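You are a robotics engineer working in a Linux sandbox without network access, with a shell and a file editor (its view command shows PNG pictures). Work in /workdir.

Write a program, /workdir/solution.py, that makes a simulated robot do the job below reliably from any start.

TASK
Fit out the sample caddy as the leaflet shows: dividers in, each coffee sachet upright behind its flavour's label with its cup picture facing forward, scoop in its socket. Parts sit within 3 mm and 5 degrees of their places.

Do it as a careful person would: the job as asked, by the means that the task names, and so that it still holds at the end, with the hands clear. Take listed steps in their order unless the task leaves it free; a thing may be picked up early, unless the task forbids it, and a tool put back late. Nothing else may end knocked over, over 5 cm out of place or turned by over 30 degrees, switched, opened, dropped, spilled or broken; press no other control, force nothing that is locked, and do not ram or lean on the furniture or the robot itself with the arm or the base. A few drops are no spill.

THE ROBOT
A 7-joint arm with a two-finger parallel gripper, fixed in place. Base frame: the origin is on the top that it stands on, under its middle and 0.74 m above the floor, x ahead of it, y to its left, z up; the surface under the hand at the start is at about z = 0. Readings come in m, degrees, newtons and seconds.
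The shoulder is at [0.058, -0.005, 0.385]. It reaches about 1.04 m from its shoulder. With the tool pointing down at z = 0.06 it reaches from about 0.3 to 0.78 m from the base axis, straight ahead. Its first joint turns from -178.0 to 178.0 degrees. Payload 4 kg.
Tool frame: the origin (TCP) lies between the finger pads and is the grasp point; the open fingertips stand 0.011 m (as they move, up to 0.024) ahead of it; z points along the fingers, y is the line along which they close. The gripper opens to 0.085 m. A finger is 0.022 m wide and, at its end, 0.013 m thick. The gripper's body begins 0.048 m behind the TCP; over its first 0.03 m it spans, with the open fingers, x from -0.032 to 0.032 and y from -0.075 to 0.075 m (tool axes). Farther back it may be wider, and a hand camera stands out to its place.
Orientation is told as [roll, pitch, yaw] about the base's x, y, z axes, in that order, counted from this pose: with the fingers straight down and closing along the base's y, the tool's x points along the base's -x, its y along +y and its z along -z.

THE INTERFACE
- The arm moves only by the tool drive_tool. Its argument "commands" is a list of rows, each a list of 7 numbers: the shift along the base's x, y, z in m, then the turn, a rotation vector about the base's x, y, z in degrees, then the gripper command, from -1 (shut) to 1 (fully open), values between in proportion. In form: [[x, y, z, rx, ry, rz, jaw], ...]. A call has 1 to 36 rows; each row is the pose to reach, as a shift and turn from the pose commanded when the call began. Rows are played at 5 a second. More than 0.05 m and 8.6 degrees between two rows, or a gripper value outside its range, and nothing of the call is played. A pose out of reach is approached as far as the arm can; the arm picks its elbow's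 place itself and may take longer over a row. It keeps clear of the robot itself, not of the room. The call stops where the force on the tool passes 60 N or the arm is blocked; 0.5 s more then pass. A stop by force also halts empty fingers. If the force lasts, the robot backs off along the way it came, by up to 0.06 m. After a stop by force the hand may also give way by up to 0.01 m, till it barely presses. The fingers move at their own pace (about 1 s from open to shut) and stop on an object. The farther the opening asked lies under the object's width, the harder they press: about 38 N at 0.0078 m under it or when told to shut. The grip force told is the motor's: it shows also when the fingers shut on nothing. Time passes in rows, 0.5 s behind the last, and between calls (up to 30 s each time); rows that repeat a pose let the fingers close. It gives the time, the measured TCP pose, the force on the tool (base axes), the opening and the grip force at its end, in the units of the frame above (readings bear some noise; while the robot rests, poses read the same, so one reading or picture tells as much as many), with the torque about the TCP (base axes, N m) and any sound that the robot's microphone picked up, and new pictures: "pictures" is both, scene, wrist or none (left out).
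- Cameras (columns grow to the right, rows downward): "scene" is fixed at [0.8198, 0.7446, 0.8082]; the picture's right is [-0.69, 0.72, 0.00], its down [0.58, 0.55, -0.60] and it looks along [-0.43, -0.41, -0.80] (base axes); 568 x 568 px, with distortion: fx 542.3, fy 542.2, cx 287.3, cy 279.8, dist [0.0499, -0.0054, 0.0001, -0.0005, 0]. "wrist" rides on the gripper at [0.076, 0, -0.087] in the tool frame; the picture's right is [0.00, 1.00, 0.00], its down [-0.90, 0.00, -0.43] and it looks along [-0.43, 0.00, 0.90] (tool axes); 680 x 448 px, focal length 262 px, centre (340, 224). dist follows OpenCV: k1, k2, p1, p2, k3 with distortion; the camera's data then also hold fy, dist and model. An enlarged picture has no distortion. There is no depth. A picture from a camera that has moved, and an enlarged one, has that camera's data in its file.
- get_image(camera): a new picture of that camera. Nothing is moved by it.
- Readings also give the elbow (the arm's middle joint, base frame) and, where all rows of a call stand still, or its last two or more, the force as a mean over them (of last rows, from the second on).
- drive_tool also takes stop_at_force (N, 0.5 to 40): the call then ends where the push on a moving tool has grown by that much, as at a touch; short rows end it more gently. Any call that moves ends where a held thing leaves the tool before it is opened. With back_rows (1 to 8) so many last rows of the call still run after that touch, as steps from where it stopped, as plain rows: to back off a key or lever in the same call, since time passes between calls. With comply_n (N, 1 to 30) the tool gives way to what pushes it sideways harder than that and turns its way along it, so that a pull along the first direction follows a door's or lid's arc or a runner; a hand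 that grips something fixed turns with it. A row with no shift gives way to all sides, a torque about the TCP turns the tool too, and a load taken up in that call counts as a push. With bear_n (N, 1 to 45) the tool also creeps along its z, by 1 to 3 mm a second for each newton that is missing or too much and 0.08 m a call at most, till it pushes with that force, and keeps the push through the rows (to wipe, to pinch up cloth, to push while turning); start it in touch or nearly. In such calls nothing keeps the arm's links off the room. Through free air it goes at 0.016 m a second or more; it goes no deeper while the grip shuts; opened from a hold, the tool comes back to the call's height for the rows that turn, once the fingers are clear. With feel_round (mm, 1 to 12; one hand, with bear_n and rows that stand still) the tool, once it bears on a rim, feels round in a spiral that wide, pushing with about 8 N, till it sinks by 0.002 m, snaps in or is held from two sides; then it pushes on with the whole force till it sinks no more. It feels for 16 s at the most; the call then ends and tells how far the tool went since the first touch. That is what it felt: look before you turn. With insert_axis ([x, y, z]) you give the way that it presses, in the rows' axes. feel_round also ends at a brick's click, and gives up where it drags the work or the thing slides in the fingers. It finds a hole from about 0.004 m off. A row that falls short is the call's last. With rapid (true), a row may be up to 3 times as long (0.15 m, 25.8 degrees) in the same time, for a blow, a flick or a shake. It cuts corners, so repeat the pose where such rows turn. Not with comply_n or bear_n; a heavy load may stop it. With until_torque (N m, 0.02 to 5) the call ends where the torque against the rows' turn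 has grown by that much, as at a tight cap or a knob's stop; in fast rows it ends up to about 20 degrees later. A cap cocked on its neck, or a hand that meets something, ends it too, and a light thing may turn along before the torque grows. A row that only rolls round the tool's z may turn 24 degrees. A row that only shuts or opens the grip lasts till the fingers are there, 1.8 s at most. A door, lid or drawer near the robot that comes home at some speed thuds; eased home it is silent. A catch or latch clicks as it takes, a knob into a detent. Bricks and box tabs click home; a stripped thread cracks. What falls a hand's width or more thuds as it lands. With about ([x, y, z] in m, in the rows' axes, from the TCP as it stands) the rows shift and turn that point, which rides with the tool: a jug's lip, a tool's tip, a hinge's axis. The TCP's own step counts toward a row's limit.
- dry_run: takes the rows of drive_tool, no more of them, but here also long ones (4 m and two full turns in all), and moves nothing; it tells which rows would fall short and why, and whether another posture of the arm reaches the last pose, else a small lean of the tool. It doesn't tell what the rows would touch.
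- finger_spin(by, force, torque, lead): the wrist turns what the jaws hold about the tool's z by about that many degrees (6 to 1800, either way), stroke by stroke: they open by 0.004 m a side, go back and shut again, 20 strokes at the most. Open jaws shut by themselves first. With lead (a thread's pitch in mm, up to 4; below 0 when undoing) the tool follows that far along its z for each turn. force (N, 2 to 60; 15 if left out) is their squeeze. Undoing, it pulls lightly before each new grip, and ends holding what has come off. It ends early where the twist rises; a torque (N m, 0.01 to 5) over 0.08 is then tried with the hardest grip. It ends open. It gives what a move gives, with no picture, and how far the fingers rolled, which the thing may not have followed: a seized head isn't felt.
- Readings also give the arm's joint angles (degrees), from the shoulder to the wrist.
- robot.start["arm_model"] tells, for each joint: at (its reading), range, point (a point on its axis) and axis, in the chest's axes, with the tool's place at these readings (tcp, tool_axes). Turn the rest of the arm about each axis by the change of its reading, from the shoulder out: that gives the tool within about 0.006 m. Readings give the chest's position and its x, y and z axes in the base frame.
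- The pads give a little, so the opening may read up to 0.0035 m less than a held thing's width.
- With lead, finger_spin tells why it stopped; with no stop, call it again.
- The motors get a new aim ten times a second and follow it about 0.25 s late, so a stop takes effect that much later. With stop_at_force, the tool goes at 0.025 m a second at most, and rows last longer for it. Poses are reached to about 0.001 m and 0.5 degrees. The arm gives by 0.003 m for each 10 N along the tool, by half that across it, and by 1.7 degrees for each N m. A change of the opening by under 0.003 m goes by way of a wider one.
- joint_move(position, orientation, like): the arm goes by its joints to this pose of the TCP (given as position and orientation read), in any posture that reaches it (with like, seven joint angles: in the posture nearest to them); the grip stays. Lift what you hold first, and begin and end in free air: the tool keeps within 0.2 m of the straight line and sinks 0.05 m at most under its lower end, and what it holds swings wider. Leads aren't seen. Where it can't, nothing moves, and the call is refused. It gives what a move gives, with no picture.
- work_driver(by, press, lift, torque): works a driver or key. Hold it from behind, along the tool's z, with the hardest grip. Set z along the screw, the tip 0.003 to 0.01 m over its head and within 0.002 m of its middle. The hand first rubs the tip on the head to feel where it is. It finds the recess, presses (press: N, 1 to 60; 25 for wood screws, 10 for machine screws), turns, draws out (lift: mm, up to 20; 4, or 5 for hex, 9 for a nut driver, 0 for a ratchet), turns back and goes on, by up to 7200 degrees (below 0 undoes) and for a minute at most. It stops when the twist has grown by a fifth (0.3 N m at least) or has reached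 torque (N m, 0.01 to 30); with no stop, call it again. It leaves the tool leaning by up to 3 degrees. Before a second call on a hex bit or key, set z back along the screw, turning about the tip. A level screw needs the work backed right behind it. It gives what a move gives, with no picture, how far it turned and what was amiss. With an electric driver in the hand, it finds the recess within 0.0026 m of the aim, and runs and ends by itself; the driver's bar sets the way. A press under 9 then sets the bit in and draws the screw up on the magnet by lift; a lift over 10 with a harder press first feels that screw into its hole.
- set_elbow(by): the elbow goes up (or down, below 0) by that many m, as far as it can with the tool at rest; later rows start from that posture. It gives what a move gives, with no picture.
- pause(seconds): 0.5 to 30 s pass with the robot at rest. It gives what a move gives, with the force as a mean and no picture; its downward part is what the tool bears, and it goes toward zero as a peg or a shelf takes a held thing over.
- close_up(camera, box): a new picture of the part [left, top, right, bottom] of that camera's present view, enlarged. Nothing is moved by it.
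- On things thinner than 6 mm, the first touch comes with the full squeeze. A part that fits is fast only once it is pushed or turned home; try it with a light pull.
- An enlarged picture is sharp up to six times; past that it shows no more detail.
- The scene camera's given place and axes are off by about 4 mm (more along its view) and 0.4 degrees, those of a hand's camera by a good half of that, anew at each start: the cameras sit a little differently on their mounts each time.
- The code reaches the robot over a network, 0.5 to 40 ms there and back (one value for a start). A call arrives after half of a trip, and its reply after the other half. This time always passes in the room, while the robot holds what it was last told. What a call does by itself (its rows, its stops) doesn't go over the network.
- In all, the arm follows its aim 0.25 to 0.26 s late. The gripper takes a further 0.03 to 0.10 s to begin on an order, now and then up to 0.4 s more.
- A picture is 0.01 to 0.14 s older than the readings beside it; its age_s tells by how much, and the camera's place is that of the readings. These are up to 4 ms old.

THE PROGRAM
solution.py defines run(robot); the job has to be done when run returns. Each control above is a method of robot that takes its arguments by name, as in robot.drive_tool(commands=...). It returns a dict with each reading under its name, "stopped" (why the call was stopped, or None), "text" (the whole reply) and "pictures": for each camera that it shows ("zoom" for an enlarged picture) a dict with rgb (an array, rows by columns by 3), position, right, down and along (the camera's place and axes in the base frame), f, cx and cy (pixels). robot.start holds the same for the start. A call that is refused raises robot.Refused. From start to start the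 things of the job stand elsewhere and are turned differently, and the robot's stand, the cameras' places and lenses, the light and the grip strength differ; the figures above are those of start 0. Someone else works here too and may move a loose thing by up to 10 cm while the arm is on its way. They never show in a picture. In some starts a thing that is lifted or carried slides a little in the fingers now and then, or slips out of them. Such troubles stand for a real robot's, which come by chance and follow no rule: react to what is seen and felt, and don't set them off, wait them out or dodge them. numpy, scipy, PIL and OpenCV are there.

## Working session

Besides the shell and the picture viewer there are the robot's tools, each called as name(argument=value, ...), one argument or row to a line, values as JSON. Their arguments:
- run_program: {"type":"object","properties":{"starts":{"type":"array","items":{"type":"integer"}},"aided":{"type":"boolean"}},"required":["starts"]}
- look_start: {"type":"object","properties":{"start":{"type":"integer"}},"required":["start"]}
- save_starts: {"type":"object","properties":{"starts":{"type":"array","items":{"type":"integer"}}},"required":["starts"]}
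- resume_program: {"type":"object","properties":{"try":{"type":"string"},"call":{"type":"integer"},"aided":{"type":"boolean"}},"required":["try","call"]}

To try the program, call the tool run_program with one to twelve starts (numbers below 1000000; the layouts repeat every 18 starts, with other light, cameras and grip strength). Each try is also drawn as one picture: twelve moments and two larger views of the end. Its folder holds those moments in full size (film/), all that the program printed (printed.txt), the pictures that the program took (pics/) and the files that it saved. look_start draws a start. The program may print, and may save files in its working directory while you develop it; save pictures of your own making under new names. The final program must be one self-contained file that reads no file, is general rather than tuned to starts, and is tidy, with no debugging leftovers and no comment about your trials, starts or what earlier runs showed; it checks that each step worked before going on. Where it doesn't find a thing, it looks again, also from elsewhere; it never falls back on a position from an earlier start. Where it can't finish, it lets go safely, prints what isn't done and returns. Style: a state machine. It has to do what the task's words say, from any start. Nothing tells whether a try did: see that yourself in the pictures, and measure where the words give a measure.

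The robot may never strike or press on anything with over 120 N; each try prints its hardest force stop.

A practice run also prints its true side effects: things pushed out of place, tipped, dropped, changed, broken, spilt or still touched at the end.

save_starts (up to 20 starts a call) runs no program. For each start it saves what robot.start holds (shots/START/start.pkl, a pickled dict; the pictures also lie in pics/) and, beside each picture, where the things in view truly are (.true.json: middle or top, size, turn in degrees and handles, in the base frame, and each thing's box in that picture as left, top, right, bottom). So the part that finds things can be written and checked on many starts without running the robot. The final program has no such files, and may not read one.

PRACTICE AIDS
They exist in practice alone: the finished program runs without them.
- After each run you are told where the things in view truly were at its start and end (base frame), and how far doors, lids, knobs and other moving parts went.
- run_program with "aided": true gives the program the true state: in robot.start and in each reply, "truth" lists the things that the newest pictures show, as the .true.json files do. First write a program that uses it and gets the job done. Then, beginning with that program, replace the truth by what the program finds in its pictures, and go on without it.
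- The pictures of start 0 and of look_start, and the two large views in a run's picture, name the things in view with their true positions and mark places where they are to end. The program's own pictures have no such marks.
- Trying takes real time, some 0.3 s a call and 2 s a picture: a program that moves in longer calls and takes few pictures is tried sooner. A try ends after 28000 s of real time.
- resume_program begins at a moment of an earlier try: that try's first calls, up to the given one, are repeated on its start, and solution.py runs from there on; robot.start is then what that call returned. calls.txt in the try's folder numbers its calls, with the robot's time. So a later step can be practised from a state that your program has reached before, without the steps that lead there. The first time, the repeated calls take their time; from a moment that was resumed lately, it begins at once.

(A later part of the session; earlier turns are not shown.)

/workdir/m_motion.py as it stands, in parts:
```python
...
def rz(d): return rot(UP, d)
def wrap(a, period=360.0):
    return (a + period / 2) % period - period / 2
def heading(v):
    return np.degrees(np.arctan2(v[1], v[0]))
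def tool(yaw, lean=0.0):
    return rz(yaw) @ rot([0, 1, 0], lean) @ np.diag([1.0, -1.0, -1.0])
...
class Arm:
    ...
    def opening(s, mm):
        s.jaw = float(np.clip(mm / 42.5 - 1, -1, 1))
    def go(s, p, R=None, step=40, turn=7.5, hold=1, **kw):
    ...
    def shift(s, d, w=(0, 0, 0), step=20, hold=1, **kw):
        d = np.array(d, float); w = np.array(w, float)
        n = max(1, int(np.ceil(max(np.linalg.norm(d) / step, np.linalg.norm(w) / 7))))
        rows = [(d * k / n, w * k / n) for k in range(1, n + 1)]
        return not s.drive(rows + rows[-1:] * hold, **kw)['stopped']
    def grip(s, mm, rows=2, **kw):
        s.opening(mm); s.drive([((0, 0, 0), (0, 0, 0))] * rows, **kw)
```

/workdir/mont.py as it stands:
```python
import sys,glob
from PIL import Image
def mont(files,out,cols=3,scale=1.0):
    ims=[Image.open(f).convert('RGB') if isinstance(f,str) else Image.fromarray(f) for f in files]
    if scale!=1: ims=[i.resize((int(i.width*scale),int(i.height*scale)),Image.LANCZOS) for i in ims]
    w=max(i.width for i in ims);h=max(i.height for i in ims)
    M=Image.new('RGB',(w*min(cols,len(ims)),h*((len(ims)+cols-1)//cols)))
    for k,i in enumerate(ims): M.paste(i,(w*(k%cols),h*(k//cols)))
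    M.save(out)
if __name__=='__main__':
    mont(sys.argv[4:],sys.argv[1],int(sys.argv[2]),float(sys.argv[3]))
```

```bash
cd /workdir; d=$(ls -d runs/*/ | tail -1); echo $d; grep -v -e ^high -e ^pre $d/log.txt | sed 's/  */ /g';  ls $d/pics/*.png | xargs -n1 basename | sed 's/.png//' | tr '\n' ' '
```

```text
runs/008_start0/
lean -29
at [-307.9 -67.3 71.2] yaw -90.1 [-28.9 0.2] F [-0. 0.2 0.3] T [-2. 2. -1.] w 24.9 0.0 
shut [-305.8 -67.6 70.9] yaw -90.2 [-28.9 -0.2] F [2. 0.6 0.7] T [ -1. -14. -3.] w 4.0 33.9 
lifted [-308.1 -67. 187.9] yaw -90.1 [-28.9 0.2] F [0.2 0.1 0.2] T [ 2. -1. -4.] w 4.0 33.3 
over [-42.7 -73.5 188.1] yaw -89.9 [-29.1 -0.3] F [ 0.1 -0.4 0.3] T [2. 1. 4.] w 4.0 34.5 
over [-44.4 -72.8 144.9] yaw -89.8 [-29.1 0.3] F [-0.1 -0.1 0.3] T [ 2. 0. -3.] w 4.0 34.0 
over [-43.3 -72.5 139.7] yaw -90.2 [-29. -0.1] F [1.4 0.8 0.3] T [ 0. -1. 1.] w 4.0 34.0 
down [-44. -72. 89.6] yaw -90.2 [-29. -0.1] F [ 0.1 -0.6 0.5] T [-1. 1. 0.] w 4.0 34.0 stopped in row 19: 
open [-44.9 -71.2 89.5] yaw -90.2 [-29. -0.1] F [-0.2 -0.1 0.3] T [-2. -1. 0.] w 14.1 0.1 
up [-44.2 -72.2 168.6] yaw -90.3 [-29. 0.] F [-0.1 -0.1 1.1] T [ 3. -2. -2.] w 14.1 0.0 
lean -4
at [-303.7 70.6 72.2] yaw -90.1 [-3.9 0.4] F [-0.2 0.2 0. ] T [ 0. -1. -3.] w 24.5 0.0 
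shut [-303.7 70.6 72.2] yaw -90.1 [-3.9 0.4] F [ 0.1 -0.1 -0.3] T [-2. 1. 1.] w 3.8 34.6 
lifted [-303. 70.8 188.6] yaw -90.1 [-3.9 0.4] F [-0.1 0.3 -0.1] T [3. 0. 1.] w 3.8 34.3 
over [ 33.9 -72.5 189.4] yaw -90.2 [-3.8 -0.2] F [ 0.5 -0.9 -0.5] T [-5. -1. 0.] w 3.8 33.8 
over [ 34.9 -76.1 147.3] yaw -90.2 [-4.1 0.1] F [-0. 0.1 -0.2] T [ 4. 1. -2.] w 3.8 34.4 
over [ 34. -74.6 140.2] yaw -89.7 [-4.1 0.1] F [-0.5 -0.3 -0.2] T [ 0. -1. 0.] w 3.8 34.4 
down [ 33.4 -74.7 93.3] yaw -89.7 [-4.1 0.1] F [-1.1 0.7 0.3] T [-1. -1. 1.] w 3.8 33.7 stopped in row 18: 
open [ 33.3 -74.7 93.4] yaw -89.7 [-4.1 0.1] F [-0.1 0.3 0.3] T [ 1. 0. -3.] w 13.7 0.1 
up [ 33.4 -75.9 173.6] yaw -89.7 [-4.1 0.1] F [ 0.8 1. -0.1] T [ 1. -1. 0.] w 13.7 0.1 
lean 0
at [-204.8 109.7 115.5] yaw -179.6 [-0. 0.2] F [ 0.2 -0.6 0.4] T [-1. 1. 1.] w 21.9 0.1 
shut [-204.7 109.8 116.5] yaw -179.6 [-0. 0.2] F [-0.3 -0.2 0.6] T [-3. 3. 0.] w 2.7 31.5 
lifted [-204.7 109.5 230. ] yaw -179.6 [-0. 0.2] F [-0.3 -0.5 -0.4] T [ 1. -2. -2.] w 2.7 31.9 
over [-80.1 -49.5 235.4] yaw 179.9 [-0.2 -0.2] F [ 0.3 -0.9 0.6] T [3. 1. 2.] w 2.7 31.9 
over [-80.7 -49.1 192.8] yaw 179.8 [0.2 0.1] F [ 0.4 0.6 -0.5] T [2. 0. 0.] w 2.7 32.5 
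over [-80.1 -48.6 184.5] yaw 179.9 [0.2 0.1] F [ 0.5 -0.4 0. ] T [-2. -4. -1.] w 2.7 31.9 
down [-81. -49. 122.3] yaw 179.9 [0.1 0.1] F [ 0.1 0. -0.2] T [ 1. -4. -2.] w 2.7 32.0 stopped in row 22: 
open [-81.8 -48.3 122.5] yaw -179.7 [0.2 0.1] F [ 0.1 -0. 0. ] T [1. 0. 1.] w 12.9 0.0 
up [-80.1 -46.9 192.1] yaw -179.7 [0.2 0.1] F [0.4 0. 0.5] T [ 1. 0. -3.] w 12.9 0.0 
lean 0
at [-205.4 -55.3 114.5] yaw 179.9 [ 0.3 -0. ] F [ 0.5 0.1 -0.6] T [-1. -1. 2.] w 22.0 0.2 
shut [-205.8 -55.1 114.9] yaw 180.0 [ 0. -0.3] F [ 0.1 -0. -0.2] T [-2. -0. -3.] w 2.4 32.4 
lifted [-204.2 -56. 230.3] yaw 180.0 [ 0. -0.3] F [-1.1 -0.4 1. ] T [-0. 2. 0.] w 2.4 32.0 
over [-81. -75.3 231.5] yaw 0.1 [-0.1 -0.2] F [0.3 0.3 0. ] T [-1. 2. -1.] w 2.4 32.0 
over [-80.4 -74.4 191.3] yaw 0.1 [-0.1 -0.2] F [-0. 0.1 -0.3] T [-4. -0. -1.] w 2.4 31.9 
over [-80.2 -76.1 183.4] yaw -0.0 [0.3 0.2] F [ 0.9 0.4 -1.4] T [ 1. -1. 2.] w 2.4 31.8 
down [-80.6 -74.9 121.1] yaw 0.1 [0.3 0.2] F [-0.1 0.4 0.7] T [-2. -0. -3.] w 2.4 32.1 stopped in row 23: 
open [-80.6 -74.9 121. ] yaw 0.1 [0.3 0.2] F [0.2 0. 0.1] T [-2. -0. 1.] w 12.7 0.1 
up [-80.3 -75.2 190.2] yaw 0.1 [0.3 0.2] F [ 0.4 0.4 -0.6] T [3. 1. 1.] w 12.7 0.0 
lean 0
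at [-205.2 55.4 116. ] yaw -179.7 [0.1 0. ] F [ 0.5 -0.1 0. ] T [-0. 6. 0.] w 22.0 0.0 
shut [-205.3 55.3 116. ] yaw -179.7 [0.1 0. ] F [ 0. -0.1 -0. ] T [-1. -1. -2.] w 2.4 31.9 
lifted [-205.7 56.3 231.8] yaw -179.7 [0.1 0. ] F [-0.6 -0.7 0.6] T [-2. 1. -3.] w 2.4 32.4 
over [ -4.1 -48.8 231.4] yaw -179.8 [-0.3 0.1] F [-0.2 0.4 0.2] T [-4. -0. 0.] w 2.4 31.7 
over [ -5.6 -49.1 192.5] yaw 179.6 [-0.2 0. ] F [ 0.3 -0.4 -0.4] T [-1. -1. -2.] w 2.4 32.7 
over [ -6.4 -49.2 184.6] yaw -179.9 [ 0.1 -0.4] F [-0.1 -1.2 -0.1] T [-0. 2. 3.] w 2.4 31.8 
down [ -6. -49.2 122.2] yaw -179.9 [ 0.1 -0.3] F [ 0. 0. -0.1] T [-2. 5. 0.] w 2.4 31.8 stopped in row 22: 
open [ -5.9 -49.1 122.1] yaw -179.9 [ 0.1 -0.3] F [ 0.1 -0.2 0.1] T [ 2. 5. -2.] w 13.0 0.1 
up [ -6.1 -48. 191.3] yaw -179.9 [ 0.1 -0.2] F [-0.1 0.2 -0.2] T [ 3. -2. -2.] w 13.0 0.1 
at [310.3 -46.7 106.1] yaw -179.9 [ 0.1 -0.1] F [-0.2 0.6 -0.2] T [-1. -6. -2.] w 44.8 0.1 
shut [310.8 -47. 106.4] yaw 179.6 [-0.5 0.2] F [-0.2 -0.9 0.3] T [-11. 2. 0.] w 17.5 37.6 
lifted [310.4 -46.6 221.5] yaw 179.6 [-0.2 0.2] F [ 0.7 -0.3 -1.1] T [1. 4. 3.] w 17.5 38.1 
over [133. -72. 154.1] yaw -179.9 [-0.3 -0.2] F [-0.1 -0.1 -1.4] T [-2. 4. 1.] w 17.5 37.9 
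down [132.4 -73.1 112.5] yaw -179.9 [ 0. -0.3] F [-0.7 0.3 0.1] T [2. 6. 2.] w 17.5 38.0 stopped in row 16: 
open [132.9 -72.4 112.6] yaw -179.9 [ 0. -0.3] F [0. 0.2 0.3] T [ 2. 1. -1.] w 40.1 0.0 
up [131.2 -72.7 183.9] yaw -179.8 [ 0. -0.3] F [ 0. -1.2 0.6] T [1. 0. 1.] w 40.1 0.1 
035_wrist 039_wrist 042_wrist 046_scene 046_wrist 047_wrist 050_wrist 052_wrist 056_wrist 060_scene 060_wrist 061_wrist 064_wrist 067_wrist 069_wrist 070_wrist 074_scene 074_wrist 075_wrist 078_wrist 080_wrist 083_wrist 084_wrist 089_scene 089_wrist 090_wrist 093_wrist 097_wrist 099_wrist 100_wrist 104_scene 104_wrist 105_wrist 107_wrist 110_wrist 112_scene 112_wrist 113_scene 113_wrist 116_scene 116_wrist 117_wrist 119_scene 119_wrist 
```

```bash
cd /workdir; P=runs/008_start0/pics; python3 mont.py pics/a.png 3 0.85 $P/{035,046,050,067,070,089,107,112,119}_wrist.png; python3 mont.py pics/b.png 3 0.9 $P/{046,089,119}_scene.png
```

```text
(no output)
```

View /workdir/pics/a.png

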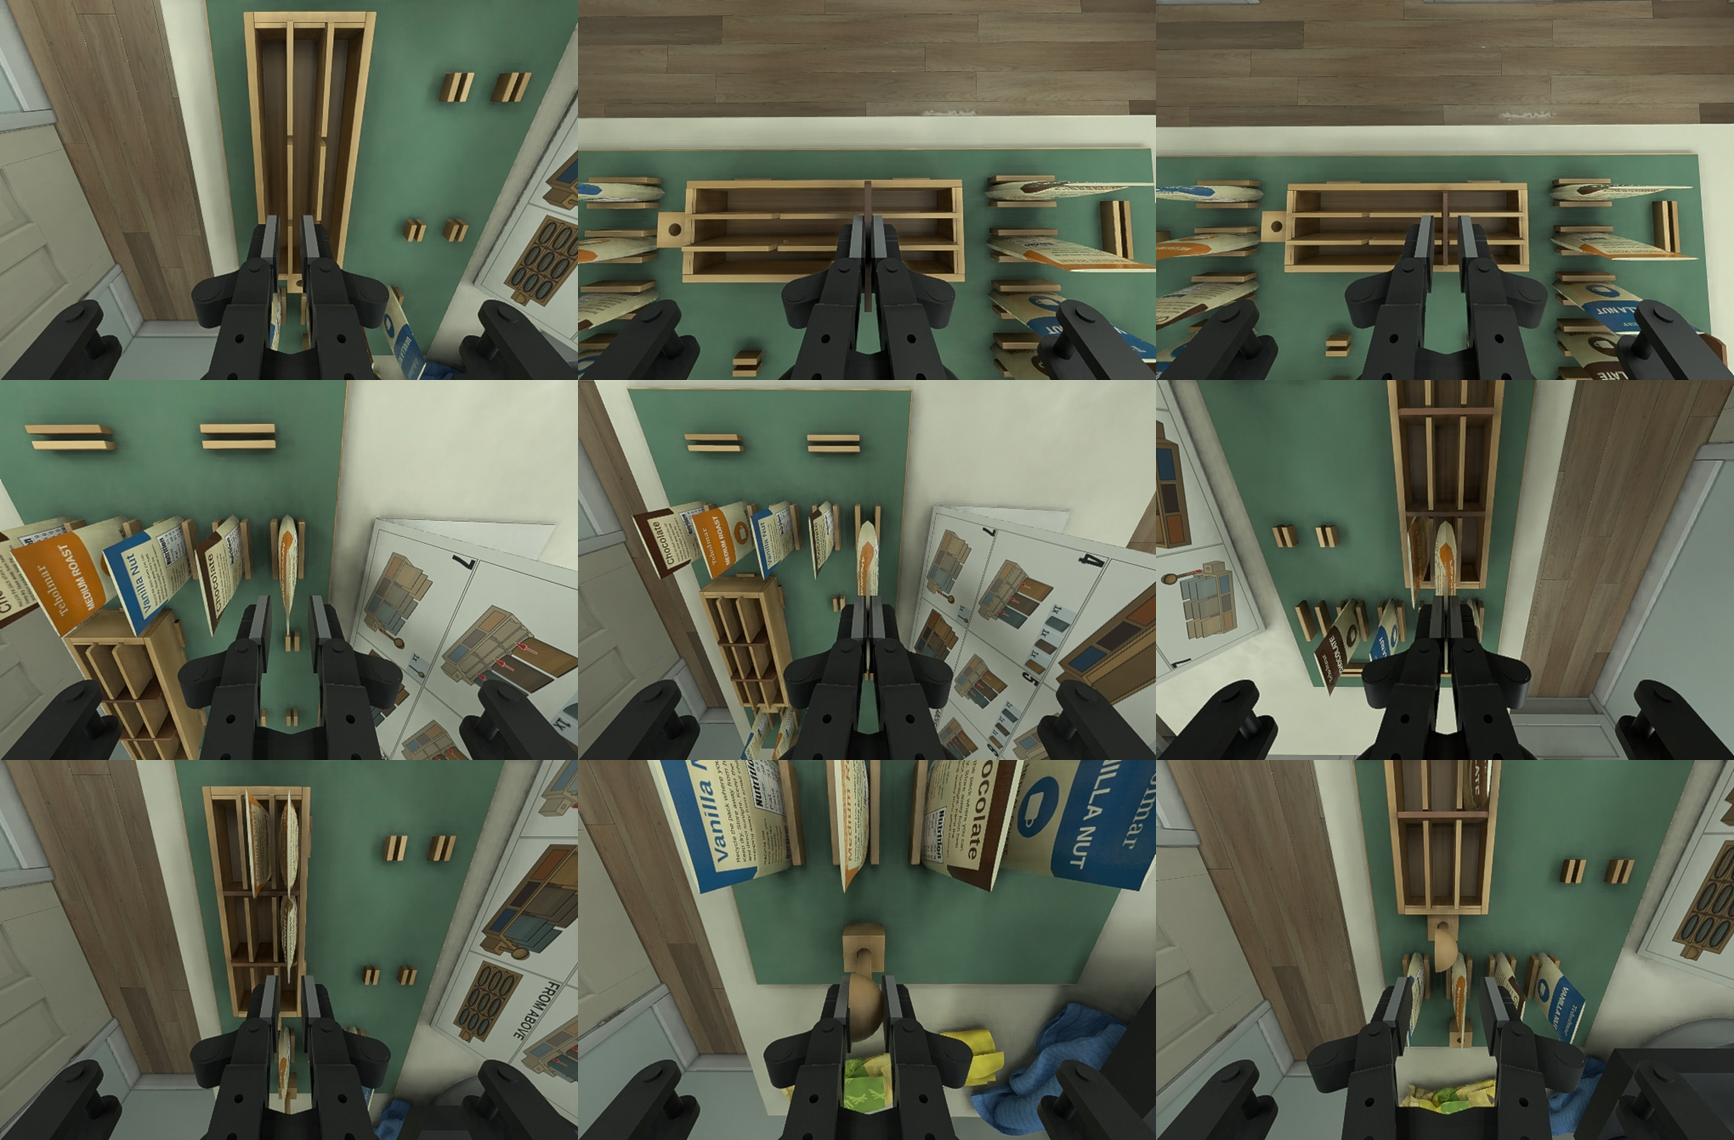

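View /workdir/pics/b.png

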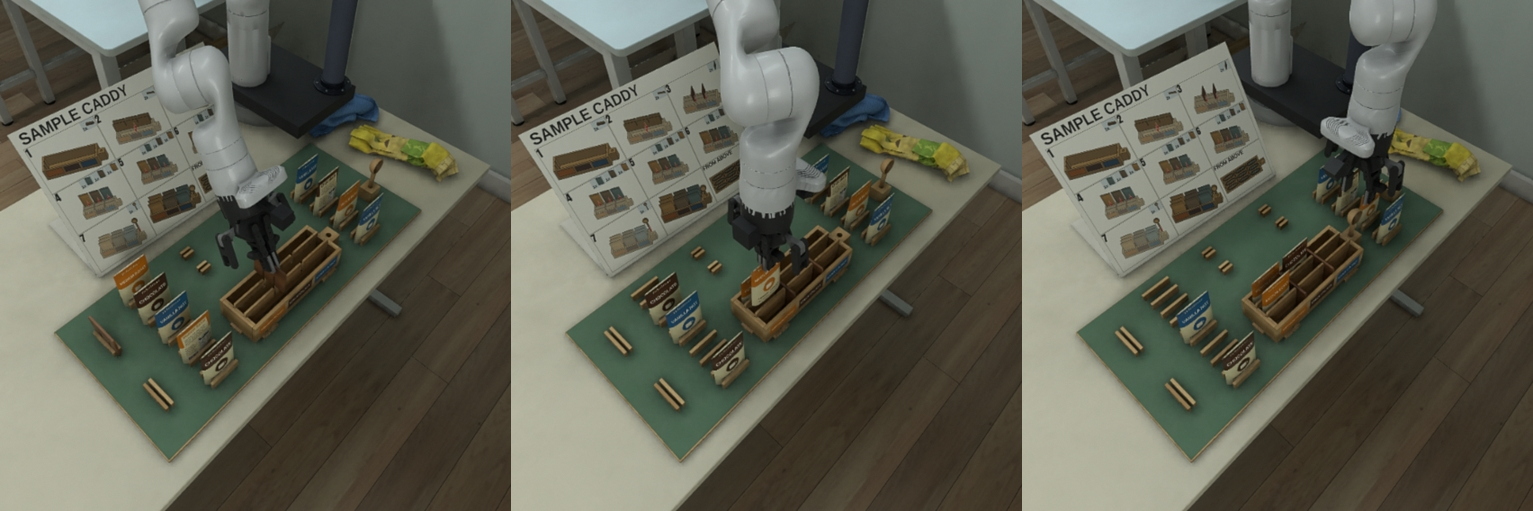

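```bash
cd /workdir; cat > ex5.py <<'E'
def run(robot):
    np.set_printoptions(suppress=True,precision=0)
    a=Arm(robot); log=open('log.txt','w')
    def P(*x): print(*x,file=log,flush=True)
    th=robot.start['truth']; L=[t for t in th if t['name']=='long divider'][0]
    Y=L['yaw']; B=rz(Y); c=np.array(L['centre'])*1000-B@[0,65,36]
    W=lambda x,y,z:c+B@np.array([x,y,z])
    def things(r): return [(t['name'],B.T@(np.array(t['centre'])*1000-c),wrap(t['yaw']-Y),t['tilt']) for t in r['truth']]
    known=things(robot.start)
    def watch(r):
        for t in things(r):
            if not any(k[0]==t[0] and np.linalg.norm(k[1]-t[1])<4 for k in known):
                known.append(t)
                if t[0]!=held: P('   NEW',a.r['time'],t)
    def near(name,p): 
        l=[t for t in things(a.r) if t[0]==name]
        return min(l,key=lambda t:np.linalg.norm(t[1]-B.T@(p-c))) if l else None
    def lean_for(spots):
        for l in sorted(range(-40,41),key=abs):
            if all(np.linalg.norm(p+[0,0,h]-310*tool(y,l)[:,2]-a.shoulder)<716 for p,y in spots for h in (0,100)): return l
    def tip(P,R,d): return P+R[:,2]*(d-24)
    a.go(np.r_[a.p[:2],370]); held=None
    jobs=[('long divider',(0,115),(-5,-62),0,56,0),('long divider',(0,65),(-5,-88),0,56,0),('short divider',(-305,70),(-43,-75),90,56,0),('short divider',(-305,-70),(33,-75),90,56,0)]
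    S={'medium roast sachet':[(-205,110,0),(-205,-55,1),(215,-55,0)],'chocolate sachet':[(-205,55,0),(215,0,1),(-205,-110,0)],'vanilla nut sachet':[(215,55,0),(-205,0,0),(215,-110,0)]}
    for row in range(3):
        for k,(n,l) in enumerate(S.items()): jobs.append((n,l[row][:2],(-81+76*k,-49-26*row),0,100,l[row][2]))
    if [t for t in th if 'scoop' in t['name']][0]['tilt']<10: jobs.append(('coffee scoop',(310,-47),(132,-72),0,109,0))
    for name,s,t,ang,h,flip in jobs:
        held=name; top=W(*s,8+h); az=heading(top-a.shoulder)
        y0=min((Y+ang,Y+ang+180),key=lambda y:abs(wrap(y-az))); y1=y0+180*flip
        l=lean_for([(top,y0)]); R=tool(y0,l); R1=tool(y1,l)
        a.opening(45 if h==109 else 24); g=tip(top,R,34 if h==109 else 18)
        a.go(np.r_[g[:2],max(a.p[2],200)],R,pictures='scene'); watch(a.r)
        a.go(g+[0,0,40],R); a.go(g,R,step=10,stop_at_force=5)
        a.grip(0); ctr=W(*s,8+h/2); off=a.R.T@(ctr-a.p); w0=a.width
        a.shift([0,0,120]); w1=a.width; st=[a.r['stopped'],a.r.get('sound')]
        o=R1@off
        a.go(W(*t,128+h/2)-o,R1); st+=[a.r['stopped'],a.r.get('sound')]
        a.go(W(*t,78+h/2)-o,R1,step=10,pictures='wrist'); st+=[a.r['stopped']]
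        n=near(name,a.p+a.R@off); watch(a.r)
        if n is None: P(name,'not seen',a.width); off2=off
        else: off2=a.R.T@(W(*n[1])-a.p)
        P(name,s,'t',a.r['time'],'lean',l,'w %.1f %.1f %.1f'%(w0,w1,a.width),'slid',off2-off,n and n[2:],[x for x in st if x], 'SHORT'*a.short)
        if a.width<1: 
            P(a.r['text']); robot.get_image(camera='scene'); a.shift([0,0,60]); continue
        o=R1@off2
        a.go(W(*t,73+h/2)-o,R1,step=10)
        for k in range(4):
            a.shift([0,0,10+h/2-o[2]-a.p[2]],step=5,stop_at_force=4)
            z=a.p[2]+o[2]-h/2
            if z<36: break
            a.shift([0,0,5]); a.go(W(*t,z+2+h/2)-o,R1)
        a.grip(a.width+10); a.shift([0,0,70],pictures='wrist'); n=near(name,W(*t,14+h/2)); watch(a.r)
        P('     tries',k+1,'z %.0f'%z,'err',n and n[1]-[*t,14+h/2],n and n[2:])
E
cat m_motion.py ex5.py > solution.py
```

```text
(no output)
```

run_program(
  starts=[1,2,3,5,7,11,12,14],
  aided=true,
)

```text
start 1: the program crashed; ended at 286 s after 150 calls; force stops 0; side effects: none; picture: runs/009_start1/film.png
truly, at the start (base frame, m): long divider middle [0.463, -0.046, 0.036], turned 135.0 degrees; long divider middle [0.428, -0.081, 0.036], turned 135.0 degrees; short divider middle [0.774, -0.166, 0.036], turned -135.0 degrees; short divider middle [0.675, -0.265, 0.036], turned -135.0 degrees; medium roast sachet middle [0.576, -0.223, 0.058], turned 135.0 degrees; medium roast sachet middle [0.396, 0.191, 0.058], turned 135.0 degrees; medium roast sachet middle [0.693, -0.106, 0.058], turned -45.0 degrees; chocolate sachet middle [0.732, -0.067, 0.058], turned 135.0 degrees; chocolate sachet middle [0.357, 0.152, 0.058], turned -45.0 degrees; chocolate sachet middle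 [0.615, -0.184, 0.058], turned 135.0 degrees; vanilla nut sachet middle [0.654, -0.145, 0.058], turned 135.0 degrees; vanilla nut sachet middle [0.318, 0.113, 0.058], turned 135.0 degrees; vanilla nut sachet middle [0.435, 0.23, 0.058], turned 135.0 degrees; coffee scoop middle [0.323, 0.253, 0.063], turned 135.0 degrees; sample caddy middle [0.554, 0.061, 0.034], turned 135.0 degrees; caddy board middle [0.509, 0.0, 0.019], turned 135.0 degrees
truly, at the end (base frame, m): long divider middle [0.575, 0.058, 0.042], turned 135.0 degrees; long divider middle [0.556, 0.04, 0.042], turned 135.0 degrees; short divider middle [0.539, 0.076, 0.042], turned -137.0 degrees; short divider middle [0.592, 0.022, 0.042], turned -135.0 degrees; medium roast sachet middle [0.6, -0.023, 0.064], turned 134.0 degrees; medium roast sachet middle [0.638, 0.015, 0.064], turned 135.0 degrees; medium roast sachet middle [0.62, -0.003, 0.064], turned 135.0 degrees; chocolate sachet middle [0.584, 0.067, 0.064], turned 135.0 degrees; chocolate sachet middle [0.564, 0.05, 0.064], turned 135.0 degrees; chocolate sachet middle [0.547, 0.032, 0.064], turned 135.0 degrees; vanilla nut sachet middle [0.512, 0.103, 0.064], turned 135.0 degrees; vanilla nut sachet middle [0.494, 0.083, 0.064], turned 136.0 degrees; vanilla nut sachet middle [0.532, 0.12, 0.064], turned 135.0 degrees; coffee scoop middle [0.323, 0.253, 0.063], turned 135.0 degrees; burp cloth middle [0.19, 0.365, 0.019]; blue t-shirt middle [0.03, 0.213, 0.023]
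Traceback (most recent call last):
  File "solution.py", line 93, in run
    a.go(np.r_[g[:2],max(a.p[2],200)],R,pictures='scene'); watch(a.r)
                                                           ~~~~~^^^^^
  File "solution.py", line 71, in watch
    for t in things(r):
             ~~~~~~^^^
  File "solution.py", line 68, in things
    def things(r): return [(t['name'],B.T@(np.array(t['centre'])*1000-c),wrap(t['yaw']-Y),t['tilt']) for t in r['truth']]
                                                                              ~^^^^^^^
KeyError: 'yaw'

start 2: the program crashed; ended at 285 s after 155 calls; force stops 0; side effects: none; picture: runs/009_start2/film.png
truly, at the start (base frame, m): long divider middle [0.295, 0.44, 0.036], turned 90.0 degrees; long divider middle [0.245, 0.44, 0.036], turned 90.0 degrees; short divider middle [0.43, 0.135, 0.036], turned -180.0 degrees; short divider middle [0.29, 0.135, 0.036], turned -180.0 degrees; medium roast sachet middle [0.25, 0.235, 0.058], turned 90.0 degrees; medium roast sachet middle [0.415, 0.655, 0.058], turned 90.0 degrees; medium roast sachet middle [0.415, 0.235, 0.058], turned -90.0 degrees; chocolate sachet middle [0.47, 0.235, 0.058], turned 90.0 degrees; chocolate sachet middle [0.36, 0.655, 0.058], turned -90.0 degrees; chocolate sachet middle [0.305, 0.235, 0.058], turned 90.0 degrees; vanilla nut sachet middle [0.36, 0.235, 0.058], turned 90.0 degrees; vanilla nut sachet middle [0.305, 0.655, 0.058], turned 90.0 degrees; vanilla nut sachet middle [0.47, 0.655, 0.058], turned 90.0 degrees; coffee scoop middle [0.407, 0.75, 0.063], turned 90.0 degrees; sample caddy middle [0.435, 0.451, 0.034], turned 90.0 degrees
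truly, at the end (base frame, m): long divider middle [0.448, 0.435, 0.042], turned 90.0 degrees; long divider middle [0.422, 0.435, 0.042], turned 90.0 degrees; short divider middle [0.435, 0.473, 0.042], turned 180.0 degrees; short divider middle [0.435, 0.397, 0.042], turned -179.0 degrees; medium roast sachet middle [0.41, 0.36, 0.064], turned 90.0 degrees; medium roast sachet middle [0.461, 0.358, 0.064], turned 90.0 degrees; medium roast sachet middle [0.434, 0.36, 0.064], turned 90.0 degrees; chocolate sachet middle [0.461, 0.434, 0.064], turned 90.0 degrees; chocolate sachet middle [0.436, 0.434, 0.064], turned 90.0 degrees; chocolate sachet middle [0.409, 0.435, 0.064], turned 90.0 degrees; vanilla nut sachet middle [0.435, 0.51, 0.064], turned 90.0 degrees; vanilla nut sachet middle [0.408, 0.511, 0.064], turned 90.0 degrees; vanilla nut sachet middle [0.461, 0.511, 0.064], turned 90.0 degrees; coffee scoop middle [0.407, 0.75, 0.063], turned 90.0 degrees; burp cloth middle [0.392, 0.923, 0.019]; blue t-shirt middle [0.172, 0.93, 0.023]
Traceback (most recent call last):
  File "solution.py", line 93, in run
    a.go(np.r_[g[:2],max(a.p[2],200)],R,pictures='scene'); watch(a.r)
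                                                           ~~~~~^^^^^
  File "solution.py", line 71, in watch
    for t in things(r):
             ~~~~~~^^^
  File "solution.py", line 68, in things
    def things(r): return [(t['name'],B.T@(np.array(t['centre'])*1000-c),wrap(t['yaw']-Y),t['tilt']) for t in r['truth']]
                                                                              ~^^^^^^^
KeyError: 'yaw'

start 3: the program crashed; ended at 284 s after 153 calls; force stops 0; side effects: none; picture: runs/009_start3/film.png
truly, at the start (base frame, m): long divider middle [0.41, 0.295, 0.036], turned -180.0 degrees; long divider middle [0.41, 0.245, 0.036], turned -180.0 degrees; short divider middle [0.715, 0.43, 0.036], turned -90.0 degrees; short divider middle [0.715, 0.29, 0.036], turned -90.0 degrees; medium roast sachet middle [0.615, 0.25, 0.058], turned 180.0 degrees; medium roast sachet middle [0.195, 0.415, 0.058], turned 180.0 degrees; medium roast sachet middle [0.615, 0.415, 0.058], turned 0.0 degrees; chocolate sachet middle [0.615, 0.47, 0.058], turned 180.0 degrees; chocolate sachet middle [0.195, 0.36, 0.058], turned 0.0 degrees; chocolate sachet middle [0.615, 0.305, 0.058], turned 180.0 degrees; vanilla nut sachet middle [0.615, 0.36, 0.058], turned 180.0 degrees; vanilla nut sachet middle [0.195, 0.305, 0.058], turned 180.0 degrees; vanilla nut sachet middle [0.195, 0.47, 0.058], turned 180.0 degrees; coffee scoop middle [0.1, 0.407, 0.063], turned -180.0 degrees; sample caddy middle [0.399, 0.435, 0.034], turned -180.0 degrees; caddy board middle [0.41, 0.36, 0.019], turned -180.0 degrees
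truly, at the end (base frame, m): long divider middle [0.415, 0.449, 0.042], turned -180.0 degrees; long divider middle [0.415, 0.423, 0.042], turned -180.0 degrees; short divider middle [0.377, 0.435, 0.042], turned -90.0 degrees; short divider middle [0.453, 0.435, 0.042], turned -90.0 degrees; medium roast sachet middle [0.491, 0.408, 0.064], turned 180.0 degrees; medium roast sachet middle [0.491, 0.46, 0.064], turned -180.0 degrees; medium roast sachet middle [0.49, 0.435, 0.064], turned -180.0 degrees; chocolate sachet middle [0.417, 0.461, 0.064], turned 180.0 degrees; chocolate sachet middle [0.415, 0.434, 0.064], turned -180.0 degrees; chocolate sachet middle [0.414, 0.409, 0.064], turned -180.0 degrees; vanilla nut sachet middle [0.341, 0.435, 0.064], turned -180.0 degrees; vanilla nut sachet middle [0.339, 0.408, 0.064], turned 180.0 degrees; vanilla nut sachet middle [0.338, 0.461, 0.064], turned 180.0 degrees; coffee scoop middle [0.1, 0.407, 0.063], turned 180.0 degrees; burp cloth middle [-0.073, 0.392, 0.019]; blue t-shirt middle [-0.08, 0.172, 0.023]
Traceback (most recent call last):
  File "solution.py", line 93, in run
    a.go(np.r_[g[:2],max(a.p[2],200)],R,pictures='scene'); watch(a.r)
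                                                           ~~~~~^^^^^
  File "solution.py", line 71, in watch
    for t in things(r):
             ~~~~~~^^^
  File "solution.py", line 68, in things
    def things(r): return [(t['name'],B.T@(np.array(t['centre'])*1000-c),wrap(t['yaw']-Y),t['tilt']) for t in r['truth']]
                                                                              ~^^^^^^^
KeyError: 'yaw'

start 5: the program ran to its end; ended at 284 s after 149 calls; force stops 0; side effects: none; picture: runs/009_start5/film.png
truly, at the start (base frame, m): long divider middle [0.36, 0.295, 0.036], turned 180.0 degrees; long divider middle [0.36, 0.245, 0.036], turned 180.0 degrees; short divider middle [0.665, 0.43, 0.036], turned -90.0 degrees; short divider middle [0.665, 0.29, 0.036], turned -90.0 degrees; medium roast sachet middle [0.565, 0.25, 0.058], turned 180.0 degrees; medium roast sachet middle [0.145, 0.415, 0.058], turned 180.0 degrees; medium roast sachet middle [0.565, 0.415, 0.058], turned 0.0 degrees; chocolate sachet middle [0.565, 0.47, 0.058], turned 180.0 degrees; chocolate sachet middle [0.145, 0.36, 0.058], turned 0.0 degrees; chocolate sachet middle [0.565, 0.305, 0.058], turned 180.0 degrees; vanilla nut sachet middle [0.565, 0.36, 0.058], turned 180.0 degrees; vanilla nut sachet middle [0.145, 0.305, 0.058], turned 180.0 degrees; vanilla nut sachet middle [0.145, 0.47, 0.058], turned 180.0 degrees; coffee scoop middle [0.077, 0.429, 0.017], turned -174.0 degrees; sample caddy middle [0.349, 0.435, 0.034], turned 180.0 degrees; caddy board middle [0.36, 0.36, 0.019], turned 180.0 degrees
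truly, at the end (base frame, m): long divider middle [0.366, 0.448, 0.042], turned -180.0 degrees; long divider middle [0.366, 0.422, 0.042], turned -180.0 degrees; short divider middle [0.327, 0.435, 0.042], turned -90.0 degrees; short divider middle [0.404, 0.435, 0.042], turned -91.0 degrees; medium roast sachet middle [0.442, 0.409, 0.064], turned 180.0 degrees; medium roast sachet middle [0.441, 0.461, 0.064], turned 180.0 degrees; medium roast sachet middle [0.441, 0.434, 0.064], turned 180.0 degrees; chocolate sachet middle [0.366, 0.461, 0.064], turned 180.0 degrees; chocolate sachet middle [0.365, 0.435, 0.064], turned 180.0 degrees; chocolate sachet middle [0.366, 0.409, 0.064], turned -180.0 degrees; vanilla nut sachet middle [0.289, 0.435, 0.064], turned 180.0 degrees; vanilla nut sachet middle [0.289, 0.409, 0.064], turned -180.0 degrees; vanilla nut sachet middle [0.289, 0.461, 0.064], turned 180.0 degrees; coffee scoop middle [0.077, 0.429, 0.017], turned -174.0 degrees; sample caddy middle [0.349, 0.435, 0.034], turned -180.0 degrees; caddy board middle [0.36, 0.36, 0.019], turned 180.0 degrees

start 7: the program crashed; ended at 290 s after 154 calls; force stops 0; side effects: none; picture: runs/009_start7/film.png
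truly, at the start (base frame, m): long divider middle [0.31, 0.245, 0.036], turned 180.0 degrees; long divider middle [0.31, 0.195, 0.036], turned 180.0 degrees; short divider middle [0.615, 0.38, 0.036], turned -90.0 degrees; short divider middle [0.615, 0.24, 0.036], turned -90.0 degrees; medium roast sachet middle [0.515, 0.2, 0.058], turned 180.0 degrees; medium roast sachet middle [0.095, 0.365, 0.058], turned 180.0 degrees; medium roast sachet middle [0.515, 0.365, 0.058], turned 0.0 degrees; chocolate sachet middle [0.515, 0.42, 0.058], turned 180.0 degrees; chocolate sachet middle [0.095, 0.31, 0.058], turned 0.0 degrees; chocolate sachet middle [0.515, 0.255, 0.058], turned 180.0 degrees; vanilla nut sachet middle [0.515, 0.31, 0.058], turned 180.0 degrees; vanilla nut sachet middle [0.095, 0.255, 0.058], turned 180.0 degrees; vanilla nut sachet middle [0.095, 0.42, 0.058], turned 180.0 degrees; coffee scoop middle [0.0, 0.357, 0.063], turned 180.0 degrees; caddy leaflet middle [0.391, 0.014, 0.133], turned 176.0 degrees
truly, at the end (base frame, m): long divider middle [0.315, 0.398, 0.042], turned 180.0 degrees; long divider middle [0.315, 0.372, 0.042], turned 180.0 degrees; short divider middle [0.277, 0.385, 0.042], turned -91.0 degrees; short divider middle [0.353, 0.385, 0.042], turned -91.0 degrees; medium roast sachet middle [0.389, 0.357, 0.064], turned -180.0 degrees; medium roast sachet middle [0.392, 0.41, 0.064], turned 180.0 degrees; medium roast sachet middle [0.393, 0.384, 0.064], turned 180.0 degrees; chocolate sachet middle [0.314, 0.411, 0.064], turned -180.0 degrees; chocolate sachet middle [0.313, 0.385, 0.064], turned -180.0 degrees; chocolate sachet middle [0.314, 0.359, 0.064], turned -180.0 degrees; vanilla nut sachet middle [0.24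, 0.385, 0.064], turned -180.0 degrees; vanilla nut sachet middle [0.24, 0.358, 0.064], turned 180.0 degrees; vanilla nut sachet middle [0.24, 0.409, 0.064], turned -180.0 degrees; coffee scoop middle [0.0, 0.357, 0.063], turned 180.0 degrees; burp cloth middle [-0.173, 0.342, 0.019]; blue t-shirt middle [-0.18, 0.122, 0.023]
Traceback (most recent call last):
  File "solution.py", line 93, in run
    a.go(np.r_[g[:2],max(a.p[2],200)],R,pictures='scene'); watch(a.r)
                                                           ~~~~~^^^^^
  File "solution.py", line 71, in watch
    for t in things(r):
             ~~~~~~^^^
  File "solution.py", line 68, in things
    def things(r): return [(t['name'],B.T@(np.array(t['centre'])*1000-c),wrap(t['yaw']-Y),t['tilt']) for t in r['truth']]
                                                                              ~^^^^^^^
KeyError: 'yaw'

start 11: the program ran to its end; ended at 278 s after 148 calls; force stops 0; side effects: none; picture: runs/009_start11/film.png
truly, at the start (base frame, m): long divider middle [0.295, 0.44, 0.036], turned 90.0 degrees; long divider middle [0.245, 0.44, 0.036], turned 90.0 degrees; short divider middle [0.43, 0.135, 0.036], turned -180.0 degrees; short divider middle [0.29, 0.135, 0.036], turned -180.0 degrees; medium roast sachet middle [0.25, 0.235, 0.058], turned 90.0 degrees; medium roast sachet middle [0.415, 0.655, 0.058], turned 90.0 degrees; medium roast sachet middle [0.415, 0.235, 0.058], turned -90.0 degrees; chocolate sachet middle [0.47, 0.235, 0.058], turned 90.0 degrees; chocolate sachet middle [0.36, 0.655, 0.058], turned -90.0 degrees; chocolate sachet middle [0.305, 0.235, 0.058], turned 90.0 degrees; vanilla nut sachet middle [0.36, 0.235, 0.058], turned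 90.0 degrees; vanilla nut sachet middle [0.305, 0.655, 0.058], turned 90.0 degrees; vanilla nut sachet middle [0.47, 0.655, 0.058], turned 90.0 degrees; coffee scoop middle [0.409, 0.725, 0.017], turned -78.0 degrees; caddy leaflet middle [0.021, 0.531, 0.133], turned 81.0 degrees
truly, at the end (base frame, m): long divider middle [0.447, 0.435, 0.042], turned 90.0 degrees; long divider middle [0.422, 0.436, 0.042], turned 90.0 degrees; short divider middle [0.435, 0.473, 0.042], turned 178.0 degrees; short divider middle [0.435, 0.397, 0.042], turned 179.0 degrees; medium roast sachet middle [0.462, 0.36, 0.064], turned 90.0 degrees; medium roast sachet middle [0.434, 0.358, 0.064], turned 90.0 degrees; chocolate sachet middle [0.462, 0.435, 0.064], turned 90.0 degrees; chocolate sachet middle [0.435, 0.436, 0.064], turned 90.0 degrees; chocolate sachet middle [0.409, 0.434, 0.064], turned 90.0 degrees; vanilla nut sachet middle [0.434, 0.511, 0.064], turned 90.0 degrees; vanilla nut sachet middle [0.41, 0.512, 0.064], turned 90.0 degrees; vanilla nut sachet middle [0.46, 0.512, 0.064], turned 90.0 degrees; coffee scoop middle [0.409, 0.725, 0.017], turned -78.0 degrees; sample caddy middle [0.435, 0.451, 0.034], turned 90.0 degrees; caddy board middle [0.36, 0.44, 0.019], turned 90.0 degrees; caddy leaflet middle [0.021, 0.531, 0.133], turned 81.0 degrees

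start 12: the program crashed; ended at 284 s after 149 calls; force stops 0; side effects: none; picture: runs/009_start12/film.png
truly, at the start (base frame, m): long divider middle [0.392, 0.025, 0.036], turned 135.0 degrees; long divider middle [0.357, -0.011, 0.036], turned 135.0 degrees; short divider middle [0.704, -0.095, 0.036], turned -135.0 degrees; short divider middle [0.605, -0.194, 0.036], turned -135.0 degrees; medium roast sachet middle [0.506, -0.152, 0.058], turned 135.0 degrees; medium roast sachet middle [0.325, 0.262, 0.058], turned 135.0 degrees; medium roast sachet middle [0.622, -0.035, 0.058], turned -45.0 degrees; chocolate sachet middle [0.661, 0.004, 0.058], turned 135.0 degrees; chocolate sachet middle [0.286, 0.223, 0.058], turned -45.0 degrees; chocolate sachet middle [0.544, -0.113, 0.058], turned 135.0 degrees; vanilla nut sachet middle [0.583, -0.074, 0.058], turned 135.0 degrees; vanilla nut sachet middle [0.247, 0.184, 0.058], turned 135.0 degrees; vanilla nut sachet middle [0.364, 0.301, 0.058], turned 135.0 degrees; coffee scoop middle [0.253, 0.323, 0.063], turned 135.0 degrees; sample caddy middle [0.484, 0.132, 0.034], turned 135.0 degrees; caddy board middle [0.438, 0.071, 0.019], turned 135.0 degrees
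truly, at the end (base frame, m): long divider middle [0.504, 0.13, 0.042], turned 135.0 degrees; long divider middle [0.486, 0.111, 0.042], turned 135.0 degrees; short divider middle [0.468, 0.147, 0.042], turned -135.0 degrees; short divider middle [0.522, 0.094, 0.042], turned -135.0 degrees; medium roast sachet middle [0.53, 0.049, 0.064], turned 135.0 degrees; medium roast sachet middle [0.566, 0.085, 0.064], turned 135.0 degrees; medium roast sachet middle [0.547, 0.066, 0.064], turned 135.0 degrees; chocolate sachet middle [0.513, 0.14, 0.064], turned 135.0 degrees; chocolate sachet middle [0.495, 0.12, 0.064], turned 135.0 degrees; chocolate sachet middle [0.477, 0.103, 0.064], turned 135.0 degrees; vanilla nut sachet middle [0.44, 0.175, 0.064], turned 135.0 degrees; vanilla nut sachet middle [0.422, 0.156, 0.064], turned 135.0 degrees; vanilla nut sachet middle [0.365, 0.299, 0.058], turned 136.0 degrees; coffee scoop middle [0.253, 0.323, 0.063], turned 135.0 degrees; burp cloth middle [0.119, 0.435, 0.019]; blue t-shirt middle [-0.041, 0.284, 0.023]
Traceback (most recent call last):
  File "solution.py", line 93, in run
    a.go(np.r_[g[:2],max(a.p[2],200)],R,pictures='scene'); watch(a.r)
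                                                           ~~~~~^^^^^
  File "solution.py", line 71, in watch
    for t in things(r):
             ~~~~~~^^^
  File "solution.py", line 68, in things
    def things(r): return [(t['name'],B.T@(np.array(t['centre'])*1000-c),wrap(t['yaw']-Y),t['tilt']) for t in r['truth']]
                                                                              ~^^^^^^^
KeyError: 'yaw'

start 14: the program ran to its end; ended at 256 s after 158 calls; force stops 0; side effects: none; picture: runs/009_start14/film.png
truly, at the start (base frame, m): long divider middle [0.295, 0.44, 0.036], turned 90.0 degrees; long divider middle [0.245, 0.44, 0.036], turned 90.0 degrees; short divider middle [0.43, 0.135, 0.036], turned -180.0 degrees; short divider middle [0.29, 0.135, 0.036], turned -180.0 degrees; medium roast sachet middle [0.25, 0.235, 0.058], turned 90.0 degrees; medium roast sachet middle [0.415, 0.655, 0.058], turned 90.0 degrees; medium roast sachet middle [0.415, 0.235, 0.058], turned -90.0 degrees; chocolate sachet middle [0.47, 0.235, 0.058], turned 90.0 degrees; chocolate sachet middle [0.36, 0.655, 0.058], turned -90.0 degrees; chocolate sachet middle [0.305, 0.235, 0.058], turned 90.0 degrees; vanilla nut sachet middle [0.36, 0.235, 0.058], turned 90.0 degrees; vanilla nut sachet middle [0.305, 0.655, 0.058], turned 90.0 degrees; vanilla nut sachet middle [0.47, 0.655, 0.058], turned 90.0 degrees; coffee scoop middle [0.407, 0.75, 0.063], turned 90.0 degrees; caddy leaflet middle [0.035, 0.569, 0.133], turned 79.0 degrees; caddy board middle [0.36, 0.44, 0.019], turned 90.0 degrees
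truly, at the end (base frame, m): long divider middle [0.448, 0.435, 0.042], turned 90.0 degrees; long divider middle [0.422, 0.435, 0.042], turned 90.0 degrees; short divider middle [0.435, 0.472, 0.042], turned -179.0 degrees; short divider middle [0.435, 0.397, 0.042], turned -179.0 degrees; medium roast sachet middle [0.41, 0.359, 0.064], turned 90.0 degrees; medium roast sachet middle [0.415, 0.655, 0.058], turned 90.0 degrees; medium roast sachet middle [0.434, 0.359, 0.064], turned 90.0 degrees; chocolate sachet middle [0.47, 0.235, 0.058], turned 90.0 degrees; chocolate sachet middle [0.36, 0.655, 0.058], turned -90.0 degrees; chocolate sachet middle [0.409, 0.434, 0.064], turned 90.0 degrees; vanilla nut sachet middle [0.425, 0.483, 0.12], turned 87.0 degrees; vanilla nut sachet middle [0.305, 0.655, 0.058], turned 90.0 degrees; vanilla nut sachet middle [0.47, 0.655, 0.058], turned 90.0 degrees; coffee scoop middle [0.407, 0.75, 0.063], turned 90.0 degrees; sample caddy middle [0.435, 0.451, 0.034], turned 90.0 degrees; caddy board middle [0.36, 0.44, 0.019], turned 90.0 degrees
```

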